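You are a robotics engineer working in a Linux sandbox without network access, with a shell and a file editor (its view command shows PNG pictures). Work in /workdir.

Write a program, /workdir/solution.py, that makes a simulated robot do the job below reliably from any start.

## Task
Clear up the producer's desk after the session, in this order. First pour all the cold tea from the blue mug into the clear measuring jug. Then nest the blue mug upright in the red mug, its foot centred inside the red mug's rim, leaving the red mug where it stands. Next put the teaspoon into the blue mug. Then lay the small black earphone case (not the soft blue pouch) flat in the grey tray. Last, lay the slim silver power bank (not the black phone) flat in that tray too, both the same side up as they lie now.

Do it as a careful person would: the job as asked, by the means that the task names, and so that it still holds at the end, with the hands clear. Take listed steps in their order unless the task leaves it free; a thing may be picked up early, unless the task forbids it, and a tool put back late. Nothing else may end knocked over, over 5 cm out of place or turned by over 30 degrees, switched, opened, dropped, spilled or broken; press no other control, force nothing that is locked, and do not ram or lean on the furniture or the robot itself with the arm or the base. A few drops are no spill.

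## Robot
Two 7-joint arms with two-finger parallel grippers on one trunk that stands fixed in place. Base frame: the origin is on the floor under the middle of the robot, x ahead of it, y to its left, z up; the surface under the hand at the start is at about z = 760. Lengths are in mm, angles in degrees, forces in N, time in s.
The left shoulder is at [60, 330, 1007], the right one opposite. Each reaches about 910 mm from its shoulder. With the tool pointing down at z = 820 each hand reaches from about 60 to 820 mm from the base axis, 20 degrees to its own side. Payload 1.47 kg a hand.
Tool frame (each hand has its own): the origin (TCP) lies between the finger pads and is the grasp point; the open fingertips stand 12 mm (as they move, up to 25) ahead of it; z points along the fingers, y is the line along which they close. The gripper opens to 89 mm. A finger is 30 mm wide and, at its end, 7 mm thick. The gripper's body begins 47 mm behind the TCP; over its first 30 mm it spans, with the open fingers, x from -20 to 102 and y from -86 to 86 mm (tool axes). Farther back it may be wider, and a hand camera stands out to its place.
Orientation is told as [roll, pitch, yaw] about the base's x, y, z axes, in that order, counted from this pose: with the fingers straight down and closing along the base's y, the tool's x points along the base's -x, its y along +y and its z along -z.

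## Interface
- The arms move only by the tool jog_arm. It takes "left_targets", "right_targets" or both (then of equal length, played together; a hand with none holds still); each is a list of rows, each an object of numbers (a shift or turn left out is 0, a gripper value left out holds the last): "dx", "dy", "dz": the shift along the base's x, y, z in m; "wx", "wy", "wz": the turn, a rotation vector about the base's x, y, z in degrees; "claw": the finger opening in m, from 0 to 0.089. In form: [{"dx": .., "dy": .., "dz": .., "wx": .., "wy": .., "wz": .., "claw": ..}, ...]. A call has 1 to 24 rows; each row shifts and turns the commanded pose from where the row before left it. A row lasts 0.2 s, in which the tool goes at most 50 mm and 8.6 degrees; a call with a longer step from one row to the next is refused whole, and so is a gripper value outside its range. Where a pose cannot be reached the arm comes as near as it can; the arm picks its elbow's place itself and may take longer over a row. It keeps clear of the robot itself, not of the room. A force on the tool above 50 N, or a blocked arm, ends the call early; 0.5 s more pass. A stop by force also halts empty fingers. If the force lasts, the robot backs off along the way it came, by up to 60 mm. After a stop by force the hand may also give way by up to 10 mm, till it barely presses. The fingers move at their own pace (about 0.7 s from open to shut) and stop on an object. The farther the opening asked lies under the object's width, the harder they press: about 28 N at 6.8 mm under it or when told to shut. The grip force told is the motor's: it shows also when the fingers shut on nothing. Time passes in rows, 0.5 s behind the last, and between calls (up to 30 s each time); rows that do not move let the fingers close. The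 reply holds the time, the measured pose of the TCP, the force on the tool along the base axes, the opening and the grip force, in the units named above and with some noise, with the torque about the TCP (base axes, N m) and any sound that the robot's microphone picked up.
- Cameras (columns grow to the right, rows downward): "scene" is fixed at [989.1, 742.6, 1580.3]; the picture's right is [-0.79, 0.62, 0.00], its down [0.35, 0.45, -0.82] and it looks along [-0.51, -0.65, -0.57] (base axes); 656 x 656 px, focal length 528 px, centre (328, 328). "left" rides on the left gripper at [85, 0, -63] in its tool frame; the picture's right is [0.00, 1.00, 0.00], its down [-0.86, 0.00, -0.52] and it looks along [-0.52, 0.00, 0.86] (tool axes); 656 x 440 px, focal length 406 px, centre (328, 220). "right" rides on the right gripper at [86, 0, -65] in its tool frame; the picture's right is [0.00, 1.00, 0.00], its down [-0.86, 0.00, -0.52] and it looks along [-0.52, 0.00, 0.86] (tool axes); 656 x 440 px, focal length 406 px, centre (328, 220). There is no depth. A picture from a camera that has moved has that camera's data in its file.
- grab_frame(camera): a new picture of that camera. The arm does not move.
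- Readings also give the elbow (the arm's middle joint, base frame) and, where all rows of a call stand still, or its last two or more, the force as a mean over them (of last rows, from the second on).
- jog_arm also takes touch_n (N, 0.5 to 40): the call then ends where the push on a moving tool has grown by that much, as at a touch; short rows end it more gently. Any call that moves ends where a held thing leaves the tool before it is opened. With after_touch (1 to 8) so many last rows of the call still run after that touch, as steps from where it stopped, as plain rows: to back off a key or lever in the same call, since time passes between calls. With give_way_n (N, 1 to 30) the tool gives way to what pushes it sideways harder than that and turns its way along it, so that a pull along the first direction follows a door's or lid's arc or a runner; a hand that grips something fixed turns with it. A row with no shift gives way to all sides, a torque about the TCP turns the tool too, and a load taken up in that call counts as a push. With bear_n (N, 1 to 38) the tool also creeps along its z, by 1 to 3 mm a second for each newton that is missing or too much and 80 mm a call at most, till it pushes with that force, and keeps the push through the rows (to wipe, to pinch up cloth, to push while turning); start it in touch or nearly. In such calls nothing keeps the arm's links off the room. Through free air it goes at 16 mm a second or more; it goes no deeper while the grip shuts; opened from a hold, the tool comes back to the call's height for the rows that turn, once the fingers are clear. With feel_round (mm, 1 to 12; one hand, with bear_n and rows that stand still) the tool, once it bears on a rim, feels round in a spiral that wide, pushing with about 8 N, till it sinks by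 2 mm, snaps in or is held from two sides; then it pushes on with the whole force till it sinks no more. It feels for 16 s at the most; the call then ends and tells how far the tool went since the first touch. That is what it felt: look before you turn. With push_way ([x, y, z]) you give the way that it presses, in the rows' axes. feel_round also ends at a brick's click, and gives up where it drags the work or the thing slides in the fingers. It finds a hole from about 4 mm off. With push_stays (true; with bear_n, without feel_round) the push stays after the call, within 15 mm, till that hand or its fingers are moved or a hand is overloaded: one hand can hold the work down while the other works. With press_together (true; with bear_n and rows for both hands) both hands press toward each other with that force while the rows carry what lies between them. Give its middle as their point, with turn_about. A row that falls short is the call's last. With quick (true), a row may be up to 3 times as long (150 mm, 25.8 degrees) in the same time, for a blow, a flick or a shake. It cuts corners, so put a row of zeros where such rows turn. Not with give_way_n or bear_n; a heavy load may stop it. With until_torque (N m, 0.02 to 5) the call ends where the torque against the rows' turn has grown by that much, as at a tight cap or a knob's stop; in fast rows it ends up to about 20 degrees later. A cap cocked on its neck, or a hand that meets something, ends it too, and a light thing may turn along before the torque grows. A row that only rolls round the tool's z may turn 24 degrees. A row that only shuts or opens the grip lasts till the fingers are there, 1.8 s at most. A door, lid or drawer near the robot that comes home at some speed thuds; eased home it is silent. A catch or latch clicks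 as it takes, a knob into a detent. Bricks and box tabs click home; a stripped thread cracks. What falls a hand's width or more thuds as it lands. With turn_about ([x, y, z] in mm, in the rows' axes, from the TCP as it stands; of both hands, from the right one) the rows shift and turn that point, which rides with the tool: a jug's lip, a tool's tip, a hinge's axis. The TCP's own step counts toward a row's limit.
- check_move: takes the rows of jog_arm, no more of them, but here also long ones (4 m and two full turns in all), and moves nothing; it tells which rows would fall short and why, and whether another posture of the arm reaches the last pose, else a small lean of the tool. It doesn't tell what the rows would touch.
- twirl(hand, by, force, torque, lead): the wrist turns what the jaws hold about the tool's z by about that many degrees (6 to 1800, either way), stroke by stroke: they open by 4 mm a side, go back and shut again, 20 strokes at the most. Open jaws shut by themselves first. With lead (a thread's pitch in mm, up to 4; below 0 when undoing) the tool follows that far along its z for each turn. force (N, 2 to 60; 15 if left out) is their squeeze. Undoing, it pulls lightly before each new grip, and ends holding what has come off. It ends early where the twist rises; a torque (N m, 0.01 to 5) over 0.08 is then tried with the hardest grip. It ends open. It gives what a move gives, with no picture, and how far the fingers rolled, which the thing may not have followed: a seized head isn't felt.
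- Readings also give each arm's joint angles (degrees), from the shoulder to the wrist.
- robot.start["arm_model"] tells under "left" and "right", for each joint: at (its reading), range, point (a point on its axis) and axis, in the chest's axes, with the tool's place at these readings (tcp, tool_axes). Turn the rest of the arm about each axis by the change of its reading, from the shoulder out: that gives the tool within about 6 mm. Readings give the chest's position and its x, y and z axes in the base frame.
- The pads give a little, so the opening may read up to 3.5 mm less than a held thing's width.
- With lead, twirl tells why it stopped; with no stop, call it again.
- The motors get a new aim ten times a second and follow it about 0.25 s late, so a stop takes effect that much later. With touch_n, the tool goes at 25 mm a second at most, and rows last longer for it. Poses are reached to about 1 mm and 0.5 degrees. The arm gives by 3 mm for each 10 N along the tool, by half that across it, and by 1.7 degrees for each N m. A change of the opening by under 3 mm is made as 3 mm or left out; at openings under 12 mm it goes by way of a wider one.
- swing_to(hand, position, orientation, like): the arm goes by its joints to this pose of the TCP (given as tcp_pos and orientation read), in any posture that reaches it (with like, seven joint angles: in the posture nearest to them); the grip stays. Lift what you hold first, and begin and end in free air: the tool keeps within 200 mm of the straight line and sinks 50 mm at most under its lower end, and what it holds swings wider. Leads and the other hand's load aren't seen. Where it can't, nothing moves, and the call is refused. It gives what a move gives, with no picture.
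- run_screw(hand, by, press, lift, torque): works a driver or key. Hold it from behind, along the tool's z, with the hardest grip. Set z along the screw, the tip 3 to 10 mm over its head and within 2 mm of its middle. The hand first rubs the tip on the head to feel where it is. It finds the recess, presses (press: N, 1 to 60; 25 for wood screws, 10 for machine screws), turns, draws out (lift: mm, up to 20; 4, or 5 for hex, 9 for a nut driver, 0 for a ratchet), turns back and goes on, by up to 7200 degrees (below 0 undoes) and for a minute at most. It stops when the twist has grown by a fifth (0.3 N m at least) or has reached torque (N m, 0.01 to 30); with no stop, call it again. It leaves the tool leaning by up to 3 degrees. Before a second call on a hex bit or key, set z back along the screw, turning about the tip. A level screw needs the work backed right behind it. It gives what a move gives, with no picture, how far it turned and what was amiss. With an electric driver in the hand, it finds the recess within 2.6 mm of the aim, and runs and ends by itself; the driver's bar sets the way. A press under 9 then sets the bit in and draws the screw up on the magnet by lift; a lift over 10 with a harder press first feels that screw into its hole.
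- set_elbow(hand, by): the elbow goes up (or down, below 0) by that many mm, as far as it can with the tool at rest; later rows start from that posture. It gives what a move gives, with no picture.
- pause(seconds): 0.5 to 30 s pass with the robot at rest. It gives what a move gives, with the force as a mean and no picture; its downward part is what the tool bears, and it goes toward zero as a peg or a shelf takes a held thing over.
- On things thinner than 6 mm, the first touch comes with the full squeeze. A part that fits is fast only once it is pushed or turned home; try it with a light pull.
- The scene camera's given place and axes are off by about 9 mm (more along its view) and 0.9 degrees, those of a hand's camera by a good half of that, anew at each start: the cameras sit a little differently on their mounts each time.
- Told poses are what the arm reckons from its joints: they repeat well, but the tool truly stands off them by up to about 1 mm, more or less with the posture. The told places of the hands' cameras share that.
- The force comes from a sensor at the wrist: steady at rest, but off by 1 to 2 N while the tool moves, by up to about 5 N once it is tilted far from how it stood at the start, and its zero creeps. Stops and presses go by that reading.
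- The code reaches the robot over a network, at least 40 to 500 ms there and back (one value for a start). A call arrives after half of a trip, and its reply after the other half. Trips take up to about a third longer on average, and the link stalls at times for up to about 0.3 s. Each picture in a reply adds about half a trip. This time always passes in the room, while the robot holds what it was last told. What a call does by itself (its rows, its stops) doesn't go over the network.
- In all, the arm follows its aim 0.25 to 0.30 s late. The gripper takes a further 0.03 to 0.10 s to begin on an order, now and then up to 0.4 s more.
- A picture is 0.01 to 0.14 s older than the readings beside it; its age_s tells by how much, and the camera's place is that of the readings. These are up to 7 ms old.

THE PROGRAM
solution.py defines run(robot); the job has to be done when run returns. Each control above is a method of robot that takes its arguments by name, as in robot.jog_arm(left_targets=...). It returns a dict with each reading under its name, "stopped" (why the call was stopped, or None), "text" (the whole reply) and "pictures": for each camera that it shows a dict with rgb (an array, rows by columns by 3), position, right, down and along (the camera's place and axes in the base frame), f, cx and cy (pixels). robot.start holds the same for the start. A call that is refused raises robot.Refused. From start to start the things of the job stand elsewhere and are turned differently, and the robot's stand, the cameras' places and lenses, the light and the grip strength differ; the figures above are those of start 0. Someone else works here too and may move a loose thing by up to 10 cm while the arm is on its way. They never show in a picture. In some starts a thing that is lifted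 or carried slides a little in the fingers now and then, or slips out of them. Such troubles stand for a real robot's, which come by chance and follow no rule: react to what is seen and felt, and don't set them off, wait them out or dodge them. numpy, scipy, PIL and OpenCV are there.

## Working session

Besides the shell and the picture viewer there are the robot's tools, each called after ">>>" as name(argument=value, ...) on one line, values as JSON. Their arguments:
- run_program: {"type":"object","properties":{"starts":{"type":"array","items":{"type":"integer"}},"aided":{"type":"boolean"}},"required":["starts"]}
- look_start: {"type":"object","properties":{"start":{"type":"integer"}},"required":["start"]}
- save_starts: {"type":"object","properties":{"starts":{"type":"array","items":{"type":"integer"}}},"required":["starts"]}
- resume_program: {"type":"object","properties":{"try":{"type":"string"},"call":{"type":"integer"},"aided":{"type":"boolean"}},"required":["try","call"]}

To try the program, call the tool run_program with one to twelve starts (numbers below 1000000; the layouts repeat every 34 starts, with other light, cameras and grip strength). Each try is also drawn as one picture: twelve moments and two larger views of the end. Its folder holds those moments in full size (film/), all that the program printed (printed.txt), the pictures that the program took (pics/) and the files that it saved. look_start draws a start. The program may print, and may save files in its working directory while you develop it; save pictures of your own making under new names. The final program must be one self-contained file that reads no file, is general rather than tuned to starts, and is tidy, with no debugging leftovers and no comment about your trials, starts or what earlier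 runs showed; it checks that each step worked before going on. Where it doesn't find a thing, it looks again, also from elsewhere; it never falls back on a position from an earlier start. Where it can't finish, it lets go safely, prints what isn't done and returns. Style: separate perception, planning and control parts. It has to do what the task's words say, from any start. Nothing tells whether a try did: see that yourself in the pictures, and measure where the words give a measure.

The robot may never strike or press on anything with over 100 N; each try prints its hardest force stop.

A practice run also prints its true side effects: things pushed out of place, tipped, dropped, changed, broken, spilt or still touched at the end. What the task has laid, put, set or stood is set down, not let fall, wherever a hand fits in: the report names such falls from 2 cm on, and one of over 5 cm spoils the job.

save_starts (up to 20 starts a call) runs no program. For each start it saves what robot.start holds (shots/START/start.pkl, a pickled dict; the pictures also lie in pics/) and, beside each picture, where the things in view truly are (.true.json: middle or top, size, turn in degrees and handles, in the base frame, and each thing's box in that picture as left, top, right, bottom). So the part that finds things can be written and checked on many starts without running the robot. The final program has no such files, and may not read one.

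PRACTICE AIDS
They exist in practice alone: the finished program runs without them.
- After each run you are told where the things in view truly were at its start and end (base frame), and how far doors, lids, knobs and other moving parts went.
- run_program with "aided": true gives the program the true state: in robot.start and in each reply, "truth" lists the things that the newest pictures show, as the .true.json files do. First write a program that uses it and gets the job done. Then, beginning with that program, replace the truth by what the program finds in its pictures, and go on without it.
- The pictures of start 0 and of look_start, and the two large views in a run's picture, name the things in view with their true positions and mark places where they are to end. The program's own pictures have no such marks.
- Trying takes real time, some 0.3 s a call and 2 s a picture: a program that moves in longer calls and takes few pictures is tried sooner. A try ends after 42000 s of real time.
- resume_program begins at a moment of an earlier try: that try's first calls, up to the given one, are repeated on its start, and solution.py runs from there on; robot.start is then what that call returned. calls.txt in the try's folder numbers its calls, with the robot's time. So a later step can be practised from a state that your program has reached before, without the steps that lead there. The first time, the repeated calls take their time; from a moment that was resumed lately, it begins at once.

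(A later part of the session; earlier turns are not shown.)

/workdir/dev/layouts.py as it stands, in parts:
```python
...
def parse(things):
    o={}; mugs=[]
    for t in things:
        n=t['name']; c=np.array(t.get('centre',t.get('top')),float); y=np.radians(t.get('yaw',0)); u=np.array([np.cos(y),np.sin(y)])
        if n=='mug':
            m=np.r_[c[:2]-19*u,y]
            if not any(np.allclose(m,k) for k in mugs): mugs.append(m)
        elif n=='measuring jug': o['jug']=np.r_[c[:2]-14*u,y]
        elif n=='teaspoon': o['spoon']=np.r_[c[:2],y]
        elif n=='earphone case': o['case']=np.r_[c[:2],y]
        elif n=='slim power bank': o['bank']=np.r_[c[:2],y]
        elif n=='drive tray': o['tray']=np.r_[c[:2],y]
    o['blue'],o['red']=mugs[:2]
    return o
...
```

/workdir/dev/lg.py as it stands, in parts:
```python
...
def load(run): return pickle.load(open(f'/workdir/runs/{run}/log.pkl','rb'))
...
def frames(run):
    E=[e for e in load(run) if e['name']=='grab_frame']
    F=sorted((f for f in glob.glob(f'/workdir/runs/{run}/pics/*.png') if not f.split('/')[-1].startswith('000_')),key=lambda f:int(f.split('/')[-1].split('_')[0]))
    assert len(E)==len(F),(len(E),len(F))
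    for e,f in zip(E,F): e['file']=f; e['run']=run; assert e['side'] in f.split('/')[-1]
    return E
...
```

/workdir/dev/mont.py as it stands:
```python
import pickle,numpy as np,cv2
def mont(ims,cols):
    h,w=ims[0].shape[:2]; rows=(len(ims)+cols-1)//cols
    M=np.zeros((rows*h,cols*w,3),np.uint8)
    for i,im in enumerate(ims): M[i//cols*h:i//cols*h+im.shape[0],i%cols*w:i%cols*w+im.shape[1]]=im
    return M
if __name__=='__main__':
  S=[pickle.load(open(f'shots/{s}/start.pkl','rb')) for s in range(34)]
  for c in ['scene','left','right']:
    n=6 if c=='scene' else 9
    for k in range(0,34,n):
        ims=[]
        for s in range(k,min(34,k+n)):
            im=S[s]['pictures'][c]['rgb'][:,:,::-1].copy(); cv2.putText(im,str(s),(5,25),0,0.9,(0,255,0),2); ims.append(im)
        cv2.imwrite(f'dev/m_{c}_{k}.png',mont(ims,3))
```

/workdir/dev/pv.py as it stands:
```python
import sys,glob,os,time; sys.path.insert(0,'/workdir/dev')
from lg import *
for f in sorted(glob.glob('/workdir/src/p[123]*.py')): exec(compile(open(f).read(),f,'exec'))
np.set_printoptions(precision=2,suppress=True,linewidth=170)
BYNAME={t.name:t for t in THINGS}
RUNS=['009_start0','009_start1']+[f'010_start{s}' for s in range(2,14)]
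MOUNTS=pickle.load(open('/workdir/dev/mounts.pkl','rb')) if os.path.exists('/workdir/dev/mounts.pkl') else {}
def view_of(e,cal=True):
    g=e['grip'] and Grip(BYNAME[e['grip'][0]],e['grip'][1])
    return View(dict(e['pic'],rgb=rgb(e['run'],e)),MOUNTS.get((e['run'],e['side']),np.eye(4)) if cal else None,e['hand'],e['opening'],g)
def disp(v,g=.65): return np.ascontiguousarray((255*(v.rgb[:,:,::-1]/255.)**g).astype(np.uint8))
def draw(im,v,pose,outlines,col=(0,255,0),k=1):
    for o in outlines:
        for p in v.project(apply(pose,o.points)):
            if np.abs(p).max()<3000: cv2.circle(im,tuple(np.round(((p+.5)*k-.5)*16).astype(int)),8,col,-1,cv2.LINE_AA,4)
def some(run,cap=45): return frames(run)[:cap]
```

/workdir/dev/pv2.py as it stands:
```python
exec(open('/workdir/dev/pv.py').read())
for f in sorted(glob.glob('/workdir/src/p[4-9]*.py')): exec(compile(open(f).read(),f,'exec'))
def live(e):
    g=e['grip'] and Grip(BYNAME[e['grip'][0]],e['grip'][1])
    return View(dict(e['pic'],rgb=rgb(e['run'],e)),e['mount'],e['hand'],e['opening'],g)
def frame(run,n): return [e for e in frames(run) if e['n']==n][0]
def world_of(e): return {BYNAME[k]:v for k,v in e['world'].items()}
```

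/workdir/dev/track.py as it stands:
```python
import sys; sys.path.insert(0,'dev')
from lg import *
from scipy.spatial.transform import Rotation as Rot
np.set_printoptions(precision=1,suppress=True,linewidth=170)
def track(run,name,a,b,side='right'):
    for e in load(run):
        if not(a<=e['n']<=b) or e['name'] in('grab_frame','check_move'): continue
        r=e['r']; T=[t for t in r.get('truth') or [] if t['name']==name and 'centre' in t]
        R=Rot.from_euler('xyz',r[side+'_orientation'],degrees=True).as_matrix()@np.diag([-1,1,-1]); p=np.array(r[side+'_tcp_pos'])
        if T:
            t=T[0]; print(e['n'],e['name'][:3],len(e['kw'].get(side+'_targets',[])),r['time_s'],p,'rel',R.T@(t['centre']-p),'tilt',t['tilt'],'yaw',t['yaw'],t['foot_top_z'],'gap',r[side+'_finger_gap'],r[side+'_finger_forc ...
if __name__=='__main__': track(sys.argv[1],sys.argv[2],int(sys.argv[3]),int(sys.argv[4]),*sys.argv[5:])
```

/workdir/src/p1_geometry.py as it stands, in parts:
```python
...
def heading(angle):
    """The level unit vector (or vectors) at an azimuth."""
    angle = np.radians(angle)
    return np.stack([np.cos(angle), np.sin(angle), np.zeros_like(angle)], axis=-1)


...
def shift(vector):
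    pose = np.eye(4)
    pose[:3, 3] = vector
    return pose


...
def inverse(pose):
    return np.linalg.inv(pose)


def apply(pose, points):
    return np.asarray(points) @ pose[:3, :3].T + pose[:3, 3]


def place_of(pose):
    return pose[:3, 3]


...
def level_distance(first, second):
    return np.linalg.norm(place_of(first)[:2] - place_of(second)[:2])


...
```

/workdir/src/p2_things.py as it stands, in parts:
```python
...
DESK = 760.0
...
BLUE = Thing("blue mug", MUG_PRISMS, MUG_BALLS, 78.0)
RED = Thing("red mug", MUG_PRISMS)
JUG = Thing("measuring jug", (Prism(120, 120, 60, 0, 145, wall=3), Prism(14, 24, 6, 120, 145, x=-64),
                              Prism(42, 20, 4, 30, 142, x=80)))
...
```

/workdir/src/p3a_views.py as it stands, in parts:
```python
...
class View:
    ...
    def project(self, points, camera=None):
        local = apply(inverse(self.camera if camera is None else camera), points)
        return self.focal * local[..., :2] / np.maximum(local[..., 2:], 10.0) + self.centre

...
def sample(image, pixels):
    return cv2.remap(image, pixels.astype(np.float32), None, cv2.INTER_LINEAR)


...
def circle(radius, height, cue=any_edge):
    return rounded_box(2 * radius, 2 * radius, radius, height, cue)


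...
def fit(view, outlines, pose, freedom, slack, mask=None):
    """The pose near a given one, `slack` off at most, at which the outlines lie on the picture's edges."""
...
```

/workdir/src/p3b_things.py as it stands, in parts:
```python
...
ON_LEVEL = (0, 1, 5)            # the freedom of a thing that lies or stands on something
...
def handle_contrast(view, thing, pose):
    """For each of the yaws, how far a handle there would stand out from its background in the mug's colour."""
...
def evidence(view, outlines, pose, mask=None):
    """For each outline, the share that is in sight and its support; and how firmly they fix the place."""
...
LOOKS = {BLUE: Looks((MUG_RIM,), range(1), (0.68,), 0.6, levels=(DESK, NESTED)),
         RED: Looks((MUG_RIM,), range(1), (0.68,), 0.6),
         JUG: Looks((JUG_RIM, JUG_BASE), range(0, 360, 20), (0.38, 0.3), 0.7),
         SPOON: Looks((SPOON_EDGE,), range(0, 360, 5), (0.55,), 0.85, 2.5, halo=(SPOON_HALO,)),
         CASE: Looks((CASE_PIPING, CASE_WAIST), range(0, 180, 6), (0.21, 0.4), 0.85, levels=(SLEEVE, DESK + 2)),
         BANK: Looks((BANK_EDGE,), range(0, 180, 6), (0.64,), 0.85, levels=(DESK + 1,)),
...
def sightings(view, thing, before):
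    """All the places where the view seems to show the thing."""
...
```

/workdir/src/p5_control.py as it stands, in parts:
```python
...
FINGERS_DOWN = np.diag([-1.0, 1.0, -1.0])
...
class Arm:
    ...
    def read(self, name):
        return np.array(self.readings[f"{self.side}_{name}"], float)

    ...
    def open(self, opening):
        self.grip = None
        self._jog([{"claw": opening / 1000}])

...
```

```bash
cd /workdir; export OMP_NUM_THREADS=1 OPENBLAS_NUM_THREADS=1; python dev/track.py 012_start16 teaspoon 114 128; python dev/lg.py c 012_start16 122 126; echo; python dev/track.py 012_start18 teaspoon 124 139 left; python dev/lg.py c 012_start18 132 138; echo;  python dev/track.py 012_start14 'slim power bank' 194 204; grep -E '^ *(12[0-6]) ' runs/012_start16/calls.txt | cut -c1-200
```

```text
114 pau 0 210.4 [ 304.4 -191.7  825.5] rel [-7.   0.6 62.5] tilt 0 yaw -59.0 [760.0, 774.0] gap 34.1 0.1 Tq [69.7  5.7  1.9] 
116 jog 1 211.6 [ 305.1 -191.1  824.3] rel [-8.  -0.3 61.3] tilt 0 yaw -59.0 [760.0, 774.0] gap 34.1 0.1 Tq [74.7  6.4 21.9] 
117 jog 1 212.4 [ 305.3 -192.5  825.5] rel [-5.9  0.  62.2] tilt 0 yaw -59.0 [760.0, 774.0] gap 34.1 0.0 Tq [ 50.2 -18.1   7.1] 
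118 jog 8 214.6 [ 305.3 -192.8  794.8] rel [-13.6   0.3  32.5] tilt 0 yaw -59.0 [760.0, 774.0] gap 34.1 0.1 Tq [55.9 -4.3 16. ] 
119 jog 12 217.0 [ 305.9 -192.   787.6] rel [-15.9  -0.4  25.6] tilt 0 yaw -59.0 [760.0, 774.0] gap 34.1 0.1 Tq [77.4 -2.9 10.2] T
120 jog 1 217.8 [ 305.8 -192.   788.4] rel [-15.7  -0.3  26.4] tilt 0 yaw -59.0 [760.0, 774.0] gap 34.1 0.0 Tq [ 50.1 -18.5   7.2] 
121 jog 1 219.1 [ 305.8 -192.   788.3] rel [-15.7  -0.3  26.3] tilt 0 yaw -59.0 [760.0, 774.0] gap 7.8 27.8 Tq [ 60.9 -13.3  14.6] 
122 pau 0 220.1 [ 305.8 -192.   788.3] rel [-15.7  -0.3  26.3] tilt 0 yaw -59.0 [760.0, 774.0] gap 7.8 27.7 Tq [ 58.3 -13.3   5. ] 
123 jog 4 221.5 [ 305.6 -192.2  833.2] rel [-15.7  -0.1  26.2] tilt 0 yaw -59.0 [805.0, 819.0] gap 7.8 27.7 Tq [61.5  0.4  4.1] 
125 jog 10 223.5 [ 305.2 -191.1  985.5] rel [264.7 -99.3 735.1] tilt 94 yaw 16.0 [137.0, 278.0] gap 0.0 22.7 Tq [93.3 -6.  16.3] T
126 jog 1 224.7 [ 305.1 -191.1  985.4] rel [ 272.6 -188.6  940.5] tilt 0 yaw -123.0 [0.0, 14.0] gap 41.5 0.0 Tq [ 76.1 -38.6  10.7] 
127 jog 7 226.7 [ 305.3 -191.  1055.7] rel [ 291.  -188.6 1008.4] tilt 0 yaw -123.0 [0.0, 14.0] gap 41.5 0.0 Tq [ 85.1 -11.1  18.5] 
128 jog 18 230.9 [ 529.4 -349.1 1179.8] rel [-949.7  -57.1  796. ] tilt 0 yaw -123.0 [0.0, 14.0] gap 41.5 0.0 Tq [-121.    24.     8.5] 
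122 pau r 0 220.1 [305.8, -192.0, 788.3] J [72, -15, -38, 163, -42, 37, -50] el 1301 F [0.35, 0.37, -0.01] g 7.8 
123 jog r 4 221.5 [305.6, -192.2, 833.2] J [71, -26, -34, 162, -40, 50, -53] el 1290 F [0.4, 0.2, -0.4] g 7.8 
125 jog r 10 223.5 [305.2, -191.1, 985.5] J [71, -41, -24, 146, -30, 81, -61] el 1259 F [0.6, 0.5, 0.5] g 0.0 T
126 jog r 1 224.7 [305.1, -191.1, 985.4] J [71, -41, -24, 146, -30, 81, -61] el 1259 F [0.39, 0.35, -0.04] g 41.5 

124 jog 4 248.2 [ 426.  -162.3  825. ] rel [-7.7 -0.4 62. ] tilt 0 yaw -19.0 [760.0, 774.0] gap 33.6 0.1 Tq [57.8 65.8  5.8] 
125 pau 0 249.5 [ 425.9 -162.2  825.3] rel [-7.8 -0.5 62.4] tilt 0 yaw -19.0 [760.0, 774.0] gap 33.6 0.0 Tq [48.3 37.4  8.1] 
127 jog 1 251.1 [ 426.9 -161.7  825.1] rel [-6.7 -0.8 62. ] tilt 0 yaw -19.0 [760.0, 774.0] gap 33.6 0.0 Tq [42.9 59.7 -1.4] 
128 jog 8 253.6 [ 425.7 -162.   794.3] rel [-15.8  -0.   32.5] tilt 0 yaw -19.0 [760.0, 774.0] gap 33.6 0.1 Tq [64.2 52.6  3.4] 
129 jog 12 256.2 [ 427.  -161.7  788. ] rel [-16.4  -0.8  26.1] tilt 0 yaw -19.0 [760.0, 774.0] gap 33.6 0.1 Tq [43.2 59.5 -1.4] T
130 jog 1 257.2 [ 427.1 -161.8  788.8] rel [-16.   -0.7  26.9] tilt 0 yaw -19.0 [760.0, 774.0] gap 33.6 0.2 Tq [27.7 43.9  2.8] 
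131 jog 1 258.7 [ 427.  -162.   788.9] rel [-16.1  -0.7  26.9] tilt 1 yaw -20.0 [760.0, 774.0] gap 7.9 24.5 Tq [27.7 43.8  3.2] 
132 pau 0 260.0 [ 427.  -161.9  788.9] rel [-15.9   0.1  26.8] tilt 1 yaw -20.0 [760.0, 774.0] gap 7.9 25.0 Tq [21.8 56.6  4.9] 
133 jog 4 261.6 [ 426.3 -162.2  834.5] rel [-16.5  -0.3  27.6] tilt 1 yaw -20.0 [805.0, 820.0] gap 7.9 25.1 Tq [70.3 93.7 12.9] 
135 jog 10 264.9 [ 426.2 -162.2 1074.7] rel [-16.8  -0.3  26.9] tilt 1 yaw -20.0 [1045.0, 1060.0] gap 7.9 25.2 Tq [37.4 72.1  0.8] 
136 jog 17 267.5 [ 500.8  -90.9 1074.4] rel [335.8  56.6 936.9] tilt 69 yaw -162.0 [51.0, 189.0] gap 0.0 20.8 Tq [-5.8 76.1  8.3] T
137 jog 22 272.8 [ 399.7  375.6 1179.4] rel [-687.8  554.7  955.3] tilt 18 yaw 180.0 [-4.0, 19.0] gap 0.0 20.2 Tq [-30.1 -53.6   4.8] 
138 jog 0 276.3 [ 399.9  375.3 1179.2] rel [-687.   554.6  955.6] tilt 18 yaw 180.0 [-4.0, 19.0] gap 0.0 20.2 Tq [  -2.4 -100.5    9.9] 
139 pau 0 277.6 [ 399.8  375.3 1179.2] rel [-686.9  554.6  955.6] tilt 18 yaw 180.0 [-4.0, 19.0] gap 0.0 20.2 Tq [-25.7 -93.2   7.4] 
132 pau r 0 260.0 [530.6, -348.7, 1179.8] J [2, -24, -3, 117, -2, 55, 2] el 1296 F [-0.2, -0.74, -1.27] g 88.8 
133 jog l 4 261.6 [426.3, -162.2, 834.5] J [14, 41, 50, 101, -54, 50, -110] el 1207 F [0.6, 0.2, -0.2] g 7.9 
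135 jog l 10 264.9 [426.2, -162.2, 1074.7] J [14, 28, 60, 79, -36, 78, -126] el 1253 F [0.4, 0.0, -0.2] g 7.9 
136 jog l 17 267.5 [500.8, -90.9, 1074.4] J [16, 34, 48, 62, -28, 91, -95] el 1230 F [0.3, 0.2, 0.1] g 0.0 T
137 jog l 22 272.8 [399.7, 375.6, 1179.4] J [-44, -53, 19, 132, 28, 70, -24] el 1223 F [0.2, 0.2, 0.1] g 0.0 
138 jog r 13 276.3 [516.6, -122.9, 1054.0] J [32, -3, -19, 112, 32, 66, -88] el 1302 F [-0.5, -0.5, -1.7] g 88.8 

195 jog 4 326.5 [717.8 -90.4 820.8] rel [ 0.7  1.8 54.8] tilt 0 yaw 16.0 [760.0, 772.0] gap 71.5 0.0 Tq [-4.7 51.7 17.4] 
196 pau 0 327.6 [718.  -90.8 821.5] rel [ 0.3  1.9 55.5] tilt 0 yaw 16.0 [760.0, 772.0] gap 71.5 0.0 Tq [-2.9 10.1  9.5] 
198 jog 9 330.2 [718.1 -91.3 786.8] rel [-0.1  0.1 20.8] tilt 0 yaw 16.0 [760.0, 772.0] gap 71.5 0.0 Tq [11.7 67.  16.7] 
199 jog 1 331.4 [718.8 -90.6 786.9] rel [ 0.4  1.  20.9] tilt 0 yaw 16.0 [760.0, 772.0] gap 50.4 28.4 Tq [ 42.5 139.1  23.1] 
200 pau 0 332.4 [718.9 -90.6 786.9] rel [ 0.3  1.1 20.9] tilt 0 yaw 16.0 [760.0, 772.0] gap 50.4 27.8 Tq [-44.6  81.1   5.7] 
201 jog 4 333.9 [718.2 -90.9 831.8] rel [-0.6  1.3 65.8] tilt 0 yaw 17.0 [760.0, 772.0] gap 37.5 0.1 Tq [-14.3  49.4  27.5] T
202 jog 1 334.9 [718.1 -90.8 831.6] rel [-0.5  1.3 65.6] tilt 0 yaw 17.0 [760.0, 772.0] gap 49.7 0.1 Tq [-40.9 104.   24.6] 
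203 jog 7 336.9 [713.3 -92.6 901.9] rel [ -1.1  -0.3 136.1] tilt 0 yaw 17.0 [760.0, 772.0] gap 49.7 0.1 Tq [-18.1  26.9  18.6] 
204 jog 1 337.8 [712.7 -92.7 921.6] rel [ -1.1   0.1 155.8] tilt 0 yaw 17.0 [760.0, 772.0] gap 49.7 0.1 Tq [-12.5   8.3  29.6] 
120 217.8 s jog_arm
121 219.1 s jog_arm
122 220.1 s pause
123 221.5 s jog_arm
124 221.6 s check_move
125 223.5 s jog_arm
126 224.7 s jog_arm
```

```bash
cd /workdir; export OMP_NUM_THREADS=1 OPENBLAS_NUM_THREADS=1; python dev/track.py 012_start21 mug 56 84; python dev/lg.py s 012_start21 55 100
```

```text
56 pau 0 131.6 [ 399.6 -399.6  894.2] rel [-70.   -6.4  55.1] tilt 0 yaw -136.0 [760.0, 855.0] gap 88.8 0.1 Tq [ -11.2 -194.1   28.4] 
58 jog 1 133.3 [ 400.2 -400.5  894. ] rel [-69.5  -6.3  55.4] tilt 0 yaw -136.0 [760.0, 855.0] gap 88.8 0.0 Tq [  -5.4 -140.7   35.8] 
59 jog 16 137.4 [ 399.9 -399.7  831.7] rel [-29.9  -6.3   7.1] tilt 0 yaw -136.0 [760.0, 855.0] gap 88.8 0.0 Tq [ -23.  -166.6   32. ] 
60 jog 1 138.7 [ 399.7 -400.6  832. ] rel [-29.   -5.2   6.9] tilt 0 yaw -137.0 [760.0, 855.0] gap 79.2 25.1 Tq [  -2.1 -149.4   23.8] 
61 pau 0 139.9 [ 399.9 -400.8  832. ] rel [-29.   -5.5   7. ] tilt 0 yaw -137.0 [760.0, 855.0] gap 79.2 24.6 Tq [  56.1 -107.7   85.7] 
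62 jog 5 141.8 [ 399.6 -400.9  876.2] rel [-28.9  -5.3   7.3] tilt 0 yaw -137.0 [804.0, 899.0] gap 79.2 25.4 Tq [ -22.6 -108.3   32.7] 
64 jog 10 145.1 [ 399.5 -401.  1017.1] rel [-29.4  -5.3   8. ] tilt 0 yaw -137.0 [945.0, 1040.0] gap 79.2 25.0 Tq [  21.6 -156.7   43.3] 
65 jog 16 149.2 [ 497.2 -416.  1015.6] rel [-29.3  -4.6   7.6] tilt 0 yaw 160.0 [943.0, 1039.0] gap 79.2 25.0 Tq [-146.5   17.7   20.9] 
66 jog 16 153.2 [ 593.3 -431.4 1073.9] rel [-29.6  -5.1   7.7] tilt 1 yaw 98.0 [1001.0, 1097.0] gap 79.2 24.9 Tq [ 81.8 -30.2  -9.5] 
67 pau 0 154.5 [ 593.5 -431.7 1073.9] rel [-29.9  -5.    7.5] tilt 0 yaw 98.0 [1001.0, 1097.0] gap 79.2 24.7 Tq [ 64.4 -47.3 -11. ] 
70 jog 22 160.9 [ 630.1 -610.3 1007.1] rel [-29.7  -4.8   7.8] tilt 0 yaw -172.0 [935.0, 1030.0] gap 79.2 24.4 Tq [-169.6  -92.8   26.8] 
71 pau 0 162.3 [ 630.  -609.9 1007.2] rel [-29.8  -4.4   7.8] tilt 0 yaw -172.0 [935.0, 1030.0] gap 79.2 25.2 Tq [-179.2  -83.4   31.8] 
73 jog 12 166.3 [ 627.8 -617.8 1007.8] rel [-29.1  -4.6   7.8] tilt 30 yaw -175.0 [918.0, 1064.0] gap 79.2 25.2 Tq [-89.3  55.2  38.4] 
74 jog 23 171.8 [ 631.2 -608.4  980.1] rel [-27.4  -4.7  10.2] tilt 70 yaw 173.0 [904.0, 1053.0] gap 79.2 24.7 Tq [ -3.  110.7  39.3] 
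75 jog 23 177.3 [ 641.1 -582.1 1016.2] rel [-8.9 -4.3 26.8] tilt 91 yaw -179.0 [952.0, 1083.0] gap 78.8 25.1 Tq [ 75.4 157.  -76.5] 
76 pau 0 181.2 [ 641.1 -582.  1016. ] rel [-8.4 -4.8 27. ] tilt 91 yaw -179.0 [952.0, 1083.0] gap 78.8 25.0 Tq [ 83.3 150.5 -75.7] 
77 jog 15 185.1 [ 629.2 -615.1  983.5] rel [-8.9 -4.9 27.2] tilt 40 yaw -161.0 [897.0, 1024.0] gap 78.8 25.2 Tq [-110.7   53.9    5.9] 
78 jog 15 188.9 [ 631.1 -610.2 1007.5] rel [-9.7 -4.8 26.5] tilt 33 yaw -175.0 [905.0, 1056.0] gap 78.8 24.7 Tq [-192.2 -163.7   34.3] 
79 pau 0 190.2 [ 631.1 -610.1 1007.6] rel [-9.8 -4.7 26.5] tilt 33 yaw -175.0 [905.0, 1056.0] gap 78.8 24.6 Tq [-193.  -186.    33.9] 
82 jog 9 194.1 [ 520.2 -616.  1075. ] rel [-10.1  -4.6  26.7] tilt 33 yaw -175.0 [972.0, 1124.0] gap 78.8 25.0 Tq [-219.9 -194.    37.4] 
83 pau 0 195.3 [ 520.6 -615.9 1074.8] rel [-9.6 -4.3 26.9] tilt 33 yaw -175.0 [972.0, 1124.0] gap 78.8 24.6 Tq [-233.3 -198.    39.2] 
```

View /workdir/dev/v.png

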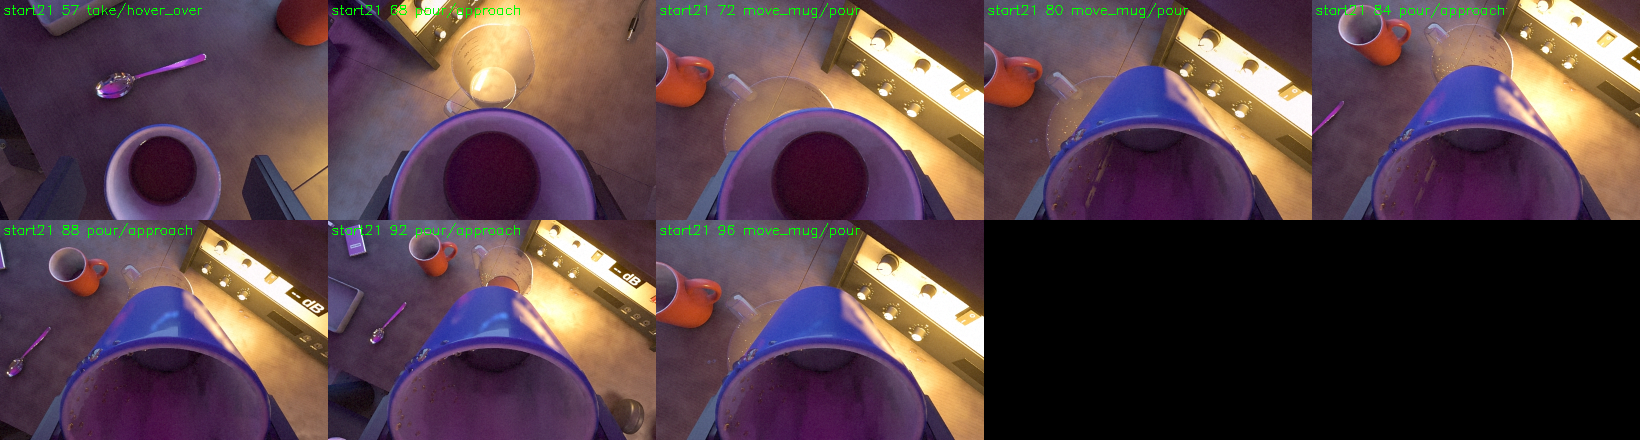

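```bash
cd /workdir; export OMP_NUM_THREADS=1 OPENBLAS_NUM_THREADS=1; cat > dev/swing.py <<'E'
exec(open('/workdir/dev/pv2.py').read())
def hp(r,s):
    p=shift(r[s+'_tcp_pos']); p[:3,:3]=Rotation.from_euler('xyz',r[s+'_orientation'],degrees=True).as_matrix()@FINGERS_DOWN; return p
for d in sorted(glob.glob('/workdir/runs/*/log.pkl')):
    run=d.split('/')[-2]
    if run[:3]<sys.argv[1]: continue
    L=[e for e in load(run) if e['name'] in('jog_arm','pause')]
    k=[i for i,e in enumerate(L) if e['name']=='pause' and e['kw']['seconds']==3.0]
    if not k: continue
    k=k[0]; s='right' if 'right_targets' in L[k-1]['kw'] else 'left'
    def rel(e):
        T=[t for t in e['r'].get('truth') or [] if t['name']=='mug' and 'centre' in t]
        if not T: return np.full(3,np.nan),np.nan
        h=hp(e['r'],s); t=min(T,key=lambda t:np.linalg.norm(t['centre']-place_of(h))); return apply(inverse(h),t['centre']),t['tilt']
    g=max(i for i in range(k) if L[i]['r'][s+'_finger_gap']>85)
    F=lambda e:e['r'].get(s+'_mean force',e['r'][s+'_contact_force'])[2]
    print(run[2:],s[0],'N',L[k]['r'][s+'_finger_force'],'gap',L[g+2]['r'][s+'_finger_gap'],'rel',rel(L[g+2])[0].round(0),'tilts',[rel(L[i])[1] for i in (k-4,k-3,k-2,k-1,k,k+2)],'w %.1f'%(F(L[g+2])-F(L[k-4])), 'y',hp(L[k]['r'],s)[:3,1].round(2))
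E
python dev/swing.py 009; cat dev/pourgeo.py | head -40
```

```text
9_start0 r N 27.1 gap 78.8 rel [-25. -12.  11.] tilts [0, 30, 70, 113, 113, 2] w 4.8 y [-0.64  0.41 -0.64]
9_start1 r N 28.0 gap 78.0 rel [-28.   9.   8.] tilts [0, 30, 73, 115, 115, 0] w 4.4 y [0.77 0.01 0.64]
0_start10 r N 23.2 gap 78.7 rel [ -2. -11.  28.] tilts [0, 30, 69, 111, 111, 5] w 4.2 y [-0.68  0.36 -0.64]
0_start11 r N 27.5 gap 78.8 rel [ -4. -12.  27.] tilts [2, 32, 74, 116, 116, 2] w 4.8 y [-0.65  0.4  -0.65]
0_start12 r N 27.0 gap 79.2 rel [-30.   5.   6.] tilts [1, 29, 72, 114, 114, 2] w 3.6 y [-0.64  0.41 -0.64]
0_start13 r N 27.7 gap 78.8 rel [-28.  12.   7.] tilts [1, 29, 71, 114, 114, 1] w 9.8 y [0.76 0.05 0.64]
0_start2 r N 27.9 gap 78.7 rel [-26.  13.  10.] tilts [1, 30, 67, 110, 110, 7] w 4.2 y [ 0.77 -0.06  0.64]
0_start3 r N 27.9 gap 78.9 rel [-26. -12.  11.] tilts [1, 30, 71, 114, 114, 1] w 3.5 y [-0.65  0.4  -0.64]
0_start4 r N 28.4 gap 78.4 rel [-27. -13.  11.] tilts [7, 26, 68, 110, 110, 6] w 8.2 y [-0.77  0.   -0.64]
0_start5 r N 27.9 gap 78.4 rel [-28.  -9.   8.] tilts [0, 30, 72, 115, 114, 0] w 4.5 y [0.7  0.32 0.64]
0_start6 r N 22.7 gap 78.5 rel [-25. -13.  10.] tilts [0, 30, 71, 113, 113, 3] w 4.4 y [-0.56  0.52 -0.64]
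0_start7 r N 23.7 gap 78.4 rel [-25.  12.  10.] tilts [0, 27, 70, 113, 113, 6] w 5.1 y [0.62 0.46 0.64]
0_start8 r N 27.2 gap 79.2 rel [-4. 11. 28.] tilts [0, 30, 73, 115, 115, 0] w 4.6 y [0.7  0.31 0.65]
0_start9 r N 28.2 gap 78.5 rel [-25.  13.  10.] tilts [1, 30, 72, 115, 114, 1] w 5.4 y [-0.61  0.47 -0.64]
1_start14 r N 27.8 gap 78.9 rel [-4. 13. 28.] tilts [0, 30, 73, 116, 115, 0] w 4.6 y [0.75 0.16 0.64]
1_start15 r N 28.4 gap 78.3 rel [-25. -13.  10.] tilts [0, 30, 73, 115, 115, 0] w 5.9 y [0.72 0.28 0.64]
2_start14 r N 28.1 gap 79.1 rel [-4. 12. 26.] tilts [2, 31, 74, 117, 117, 3] w 4.4 y [0.75 0.17 0.64]
2_start16 r N 28.2 gap 78.4 rel [-4. 10. 28.] tilts [0, 29, 72, 115, 115, 1] w 3.2 y [0.73 0.26 0.64]
2_start17 r N 27.9 gap 78.4 rel [ -4. -10.  27.] tilts [1, 31, 73, 115, 115, 1] w 3.7 y [-0.68  0.36 -0.64]
2_start18 r N 25.2 gap 79.2 rel [-5. 12. 26.] tilts [1, 31, 72, 114, 114, 1] w 6.6 y [0.73 0.24 0.64]
2_start19 r N 21.6 gap 79.2 rel [-5. 12. 26.] tilts [0, 30, 71, 114, 114, 2] w 3.8 y [0.76 0.12 0.64]
2_start20 r N 27.8 gap 78.8 rel [ -4. -14.  27.] tilts [0, 30, 72, 115, 115, 1] w 4.2 y [-0.67  0.37 -0.64]
2_start21 r N 25.0 gap 79.2 rel [-29.  -6.   7.] tilts [0, 30, 70, 91, 91, 33] w 3.7 y [0.76 0.03 0.64]
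2_start22 r N 27.8 gap 78.8 rel [-27.   5.   8.] tilts [1, 29, 72, 115, 115, 1] w 6.7 y [0.74 0.21 0.64]
import sys; sys.path.insert(0,'dev')
from kin import *; from base import *
np.set_printoptions(precision=0,suppress=True,linewidth=150)
def hand(g):
    S=[]
    for s in(-1,1):
        for x in(-10,0,10):
            for z in(11,1,-9,-19): S.append([x,s*(g/2+5),z,6.5])
        for x in (-5,5):
            S+= [[x,s*(g/2+12),-28,10],[x,s*(g/2+22),-40,11],[x,s*(g/2+30),-53,12],[x,s*(g/2+16),-68,13]]
        S+=[[0,s*28,-78,22],[0,s*22,-105,32],[88,s*8,-72,21]]
    S+=[[0,0,-78,22],[55,0,-92,15],[0,0,-135,42],[0,0,-170,46],[0,0,-210,48],[0,0,-250,55]]
    return np.array(S,float)
H=hand(78)
ang=np.radians(np.arange(0,360,15))
mug=np.array([[33*np.cos(a),33*np.sin(a),z,6] for a in ang for z in np.linspace(-6,-89,9)])
for al in(30,40,50,60):
  for lam in(0,20,30,45,60,75,90):
    R=lean(0,al); hp=H[:,:3]@R.T+[0,0,-23]
    P=np.vstack([hp,mug[:,:3]]); r=np.r_[H[:,3],mug[:,3]]
    d=np.array([np.cos(np.radians(lam)),np.sin(np.radians(lam)),0]); L=38*d; hs=[];sc=[]
    for phi in(30,45,60,75,90,100,110):
        M=rotm(np.cross([0,0,1],d),np.radians(phi)); Q=(P-L)@M.T
        rho=np.linalg.norm((Q-15*d)[:,:2],axis=1)
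        gap=np.abs(rho-60); m=gap<r+8
        hs.append(np.max(-Q[m,2]+np.sqrt((r[m]+8)**2-gap[m]**2)))
        st=np.array([[*(d[:2]*200*t),-4900*t*t] for t in np.linspace(0,.12,15)])
        sc.append(np.min(np.linalg.norm(Q[:len(H),None]-st,axis=2)-H[:,3:]))
    z=M@R[:,2]
    print(al,lam,'h',np.array(hs),'stream %.0f'%min(sc[1:]),'perp lean %.0f'%np.degrees(np.arcsin(np.sin(np.radians(al))*np.sin(np.radians(lam)))),'end tilt %.0f'%np.degrees(np.arccos(-z[2])))
```

```bash
cd /workdir; export OMP_NUM_THREADS=1 OPENBLAS_NUM_THREADS=1; python dev/track.py 010_start7 teaspoon 100 140 | awk '{print $1,$2,$3,$4,$5,$6,$7,$8,$9,$10,$11,$12,$13,$14,$15,$16,$17,$18,$19,$20}' | sed -n '1,200p' | grep -B3 -A2 ' 1[0-9][0-9] yaw' | head -8; python dev/pourgeo.py | grep '^40'; cat > dev/t.py <<'E'
exec(open('/workdir/dev/pv2.py').read())
import json
run='012_start18'; F=[e for e in frames(run) if e['hand'][2,3]>1100 and e['mount'] is not None and not e['grip']]
xs,ys=np.arange(1000,150,-1.5),np.arange(750,-750,-1.5); G=np.dstack([*np.meshgrid(xs,ys,indexing='ij'),np.full((len(xs),len(ys)),DESK)])
acc=[]
for e in F[:16]:
    v=live(e); px=v.project(G); m=sample(v.free,px)>.99; im=sample(v.rgb,px)/np.exp(v.brightness)*70; im[~m]=np.nan; acc.append(im)
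im=np.nan_to_num(np.nanmedian(acc,0)); im=np.ascontiguousarray((255*(im.clip(0,255)[:,:,::-1]/255)**.7).astype(np.uint8))
P=lambda x,y:(int((750-y)/1.5),int((1000-x)/1.5))
for x in range(200,1000,100): cv2.putText(im,str(x),P(x,740),0,.4,(0,255,0))
for y in range(-700,800,100): cv2.putText(im,str(y),P(160,y),0,.4,(0,255,0))
exec(open('/workdir/dev/layouts.py').read().split('\n')[0]) if 0 else None
for s in range(34):
    T={}
    for f in glob.glob(f'/workdir/shots/{s}/pics/*.true.json'):
        d=json.load(open(f)); d=d if isinstance(d,list) else d.get('things',d.get('truth'))
        mugs=[t for t in d if t['name']=='mug' and 'centre' in t]
        if len(mugs)==2: T['red']=np.array(mugs[1]['centre'])-19*heading(mugs[1]['yaw'])
        for t in d:
            if t['name']=='teaspoon': T['spoon']=t['centre']
            if t['name']=='drive tray': T['tray']=t.get('top',t.get('centre'))
    if len(T)==3:
        o=np.array([530,80,0])-T['tray']
        cv2.circle(im,P(*(T['red']+o)[:2]),4,(0,0,255),-1); cv2.circle(im,P(*(T['spoon']+o)[:2]),3,(255,255,0),-1)
cv2.imwrite('/workdir/dev/v.png',im)
E
python dev/t.py 2>&1 | tail -3
```

```text
107 pau 0 163.3 [ 484.9 -107.6 789.1] rel [-17.7 -0.3 27.7] tilt 0 yaw 170.0 [760.0, 774.0] gap 8.0
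108 jog 4 164.7 [ 485. -107.3 834.5] rel [-18.2 -1. 27.1] tilt 0 yaw 170.0 [806.0, 820.0] gap 8.0
110 jog 9 167.2 [ 484.9 -107. 1054.2] rel [-17.8 -0.7 27.8] tilt 0 yaw 170.0 [1025.0, 1039.0] gap 8.0
111 jog 11 169.1 [ 563. -104.4 1054. ] rel [ -0.1 59. 287.4] tilt 176 yaw 180.0 [757.0, 779.0]
112 jog 1 170.3 [ 563. -104.4 1054.3] rel [ -0.6 58.9 287.7] tilt 176 yaw 180.0 [757.0, 779.0] gap
113 jog 7 172.3 [ 562.8 -104.2 1124.5] rel [-12.2 62.6 356.9] tilt 176 yaw 180.0 [757.0, 779.0] gap 41.9
114 jog 7 174.3 [ 529.6 -349. 1179.5] rel [-146.5 -210.4 391.8] tilt 176 yaw 180.0 [757.0, 779.0] gap 41.9
115 jog 6 176.2 [ 563.5 -143. 1179.6] rel [-172.4 19.4 376.9] tilt 176 yaw 180.0 [757.0, 779.0] gap 41.9
40 0 h [88. 57. 36. 21.  9. 23. 40.] stream 49 perp lean 0 end tilt 70
40 20 h [88. 57. 36. 21. 10. 25. 41.] stream 38 perp lean 13 end tilt 72
40 30 h [88. 57. 36. 21. 10. 25. 41.] stream 33 perp lean 19 end tilt 75
40 45 h [88. 57. 36. 21. 11. 22. 39.] stream 24 perp lean 27 end tilt 80
40 60 h [88. 57. 36. 24. 27. 30. 35.] stream 16 perp lean 34 end tilt 88
40 75 h [88. 57. 36. 34. 38. 40. 42.] stream 8 perp lean 38 end tilt 96
40 90 h [88. 57. 36. 28. 35. 39. 42.] stream -1 perp lean 40 end tilt 105
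/workdir/dev/t.py:8: RuntimeWarning: All-NaN slice encountered
  im=np.nan_to_num(np.nanmedian(acc,0)); im=np.ascontiguousarray((255*(im.clip(0,255)[:,:,::-1]/255)**.7).astype(np.uint8))
```

View /workdir/dev/v.png

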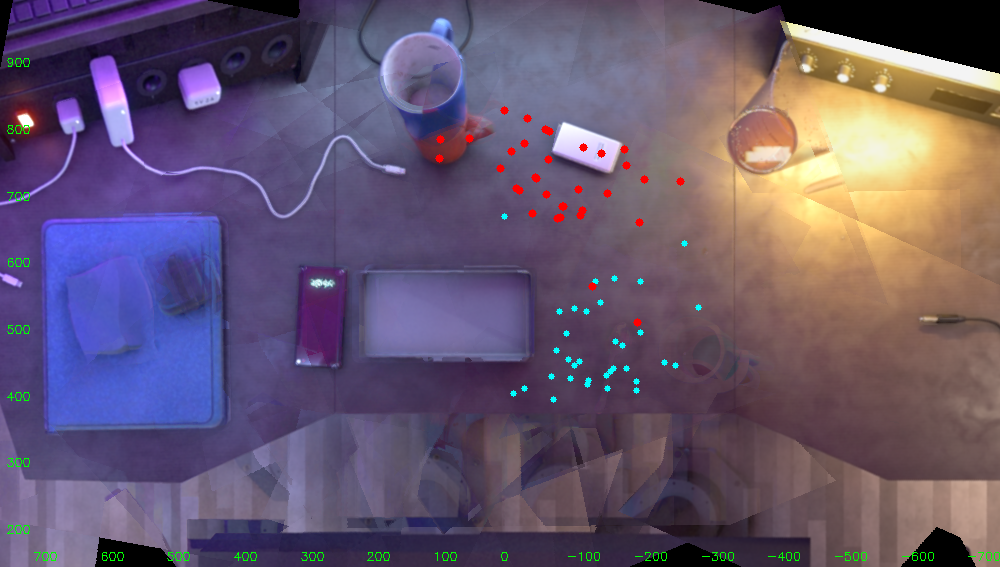

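```bash
cd /workdir; export OMP_NUM_THREADS=1 OPENBLAS_NUM_THREADS=1; cat > dev/t.py <<'E'
exec(open('/workdir/dev/pv2.py').read())
ims=[]
for run,things in (('012_start20',[JUG]),('012_start18',[BLUE,JUG]),('012_start22',[BLUE])):
    F=frames(run); m=[e['mount'] for e in F if e['side']=='right'][-1]
    for e in F:
        if e['n']<=46 and e['side']=='right':
            v=replace(live(e),mount=m); im=disp(v)
            for t in things:
                K=e['known'].get(t.name); S=list(sightings(v,t,None))
                if K: 
                    print(run[4:],e['n'],t.name,[(round(s.merit,2),round(level_distance(s.pose,K[0]))) for s in S], 'handle %.2f'%handle_contrast(v,t,K[0])[1].max() if t is BLUE else '', evidence(v,LOOKS[t].outlines,fit(v,LOOKS[t].outlines,K[0],ON_LEVEL,4))[:2])
                for s in S[:1]: draw(im,v,s.fitted,LOOKS[t].outlines)
            if e['n']<=25: ims.append(cv2.resize(im,None,fx=.7,fy=.7,interpolation=cv2.INTER_AREA))
cv2.imwrite('/workdir/dev/v.png',mont(ims,3))
for run in ('012_start20',):
    for e in load(run):
        if e['n']>45 and e['name'] in('check_move',): print(e['n'],e['stack'],e['r']['text'][:60])
    for e in frames(run):
        if e['n']>45: print(e['n'],e['stack'][-1],[(k,round(x[0],2)) for k,x in e['finds'] if k=='measuring jug' and x], place_of(e['world']['measuring jug']).round()) if e['n']<80 else None
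E
python dev/t.py; python dev/lg.py c 012_start17 148 156
```

```text
start20 19 measuring jug []  (array([0.62, 1.  ]), array([0.74, 0.66]))
start20 22 measuring jug [(np.float64(0.35), 123)]  (array([0.18, 0.  ]), array([0.69, 0.  ]))
start20 25 measuring jug []  (array([0.51, 1.  ]), array([0.7 , 0.65]))
start20 40 measuring jug []  (array([0.25, 1.  ]), array([0.69, 0.56]))
start20 43 measuring jug []  (array([0.  , 0.45]), array([0.  , 0.73]))
start20 46 measuring jug []  (array([0.22, 1.  ]), array([0.69, 0.58]))
start18 19 blue mug [(np.float64(0.61), 1)] handle 0.08 (array([1.]), array([0.87]))
start18 19 measuring jug []  (array([0.36, 0.93]), array([0.68, 0.69]))
start18 22 blue mug [] handle 0.00 (array([0.48]), array([0.88]))
start18 22 measuring jug []  (array([0.11, 0.14]), array([0.83, 0.42]))
start18 25 blue mug [(np.float64(0.62), 2)] handle 0.11 (array([1.]), array([0.88]))
start18 25 measuring jug []  (array([0.35, 0.92]), array([0.64, 0.68]))
start18 28 blue mug [(np.float64(0.63), 1)] handle 0.21 (array([1.]), array([0.9]))
start18 28 measuring jug []  (array([0.  , 0.06]), array([0.  , 0.43]))
start18 30 blue mug [(np.float64(0.64), 1)] handle 0.21 (array([1.]), array([0.9]))
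start18 30 measuring jug []  (array([0.  , 0.06]), array([0.  , 0.41]))
start18 33 blue mug [] handle 0.22 (array([0.3]), array([0.8]))
start18 33 measuring jug [(np.float64(0.74), 1)]  (array([1., 1.]), array([0.66, 0.67]))
start22 19 blue mug [(np.float64(0.58), 2)] handle 0.07 (array([0.84]), array([0.9]))
start22 22 blue mug [] handle 0.00 (array([0.]), array([0.]))
start22 25 blue mug [(np.float64(0.65), 2)] handle 0.10 (array([1.]), array([0.9]))
start22 28 blue mug [(np.float64(0.65), 3)] handle 0.33 (array([1.]), array([0.91]))
start22 43 blue mug [(np.float64(0.62), 2)] handle 0.28 (array([1.]), array([0.88]))
start22 46 blue mug [(np.float64(0.6), 2)] handle 0.30 (array([1.]), array([0.86]))
54 ['move_mug', 'take', 'hover_over'] every row is in reach
66 ['move_mug', 'pour', 'approach'] every row is in reach
72 ['move_mug', 'pour', 'approach'] every row is in reach
84 ['move_mug', 'nest', 'approach'] every row is in reach
89 ['move_mug', 'nest', 'approach'] every row is in reach
112 ['stow_spoon', 'take', 'hover_over'] every row is in reach
126 ['stow_spoon', 'approach'] every row is in reach
132 ['stow_spoon', 'approach'] every row is in reach
150 ['stow', 'take', 'hover_over'] every row is in reach
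164 ['stow', 'approach'] every row is in reach
170 ['stow', 'approach'] every row is in reach
197 ['stow', 'take', 'hover_over'] every row is in reach
210 ['stow', 'approach'] every row is in reach
217 ['stow', 'approach'] every row is in reach
46 prepare [] [ 689. -287.  760.]
49 locate [] [ 688. -289.  760.]
53 locate [('measuring jug', np.float64(0.69))] [ 688. -289.  760.]
58 hover_over [] [ 749. -399.  760.]
61 hover_over [] [ 749. -399.  760.]
71 approach [('measuring jug', np.float64(0.77))] [ 749. -399.  760.]
75 pour [('measuring jug', np.float64(0.54))] [ 750. -398.  760.]
148 pau r 0 285.6 [530.1, -348.6, 1180.0] J [1, -24, -2, 117, -2, 55, 2] el 1296 F [0.03, 0.03, -0.17] g 22.0 
150 jog l 4 287.8 [368.3, 619.7, 872.0] J [-38, -1, -5, 135, 0, 46, 51] el 1301 F [0.2, -0.2, 0.0] g 86.0 
151 pau r 0 289.0 [530.1, -348.6, 1180.0] J [1, -24, -2, 117, -2, 55, 2] el 1296 F [-0.02, 0.03, -0.12] g 22.0 
153 jog l 14 293.4 [368.9, 620.7, 823.7] J [-38, 5, -5, 137, 1, 38, 50] el 1294 F [-0.5, -0.1, 2.0] g 86.0 T
154 jog l 1 294.4 [368.4, 620.5, 823.2] J [-38, 5, -5, 138, 1, 38, 50] el 1294 F [-0.69, -0.08, 1.78] g 88.8 
155 jog l 7 296.6 [368.8, 620.1, 893.2] J [-38, -3, -6, 133, 0, 50, 51] el 1302 F [0.0, 0.1, -0.2] g 88.8 
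156 jog l 13 300.0 [400.5, 375.1, 1179.7] J [-6, -48, -1, 133, -1, 64, 1] el 1241 F [0.2, 0.0, -0.2] g 88.8 
```

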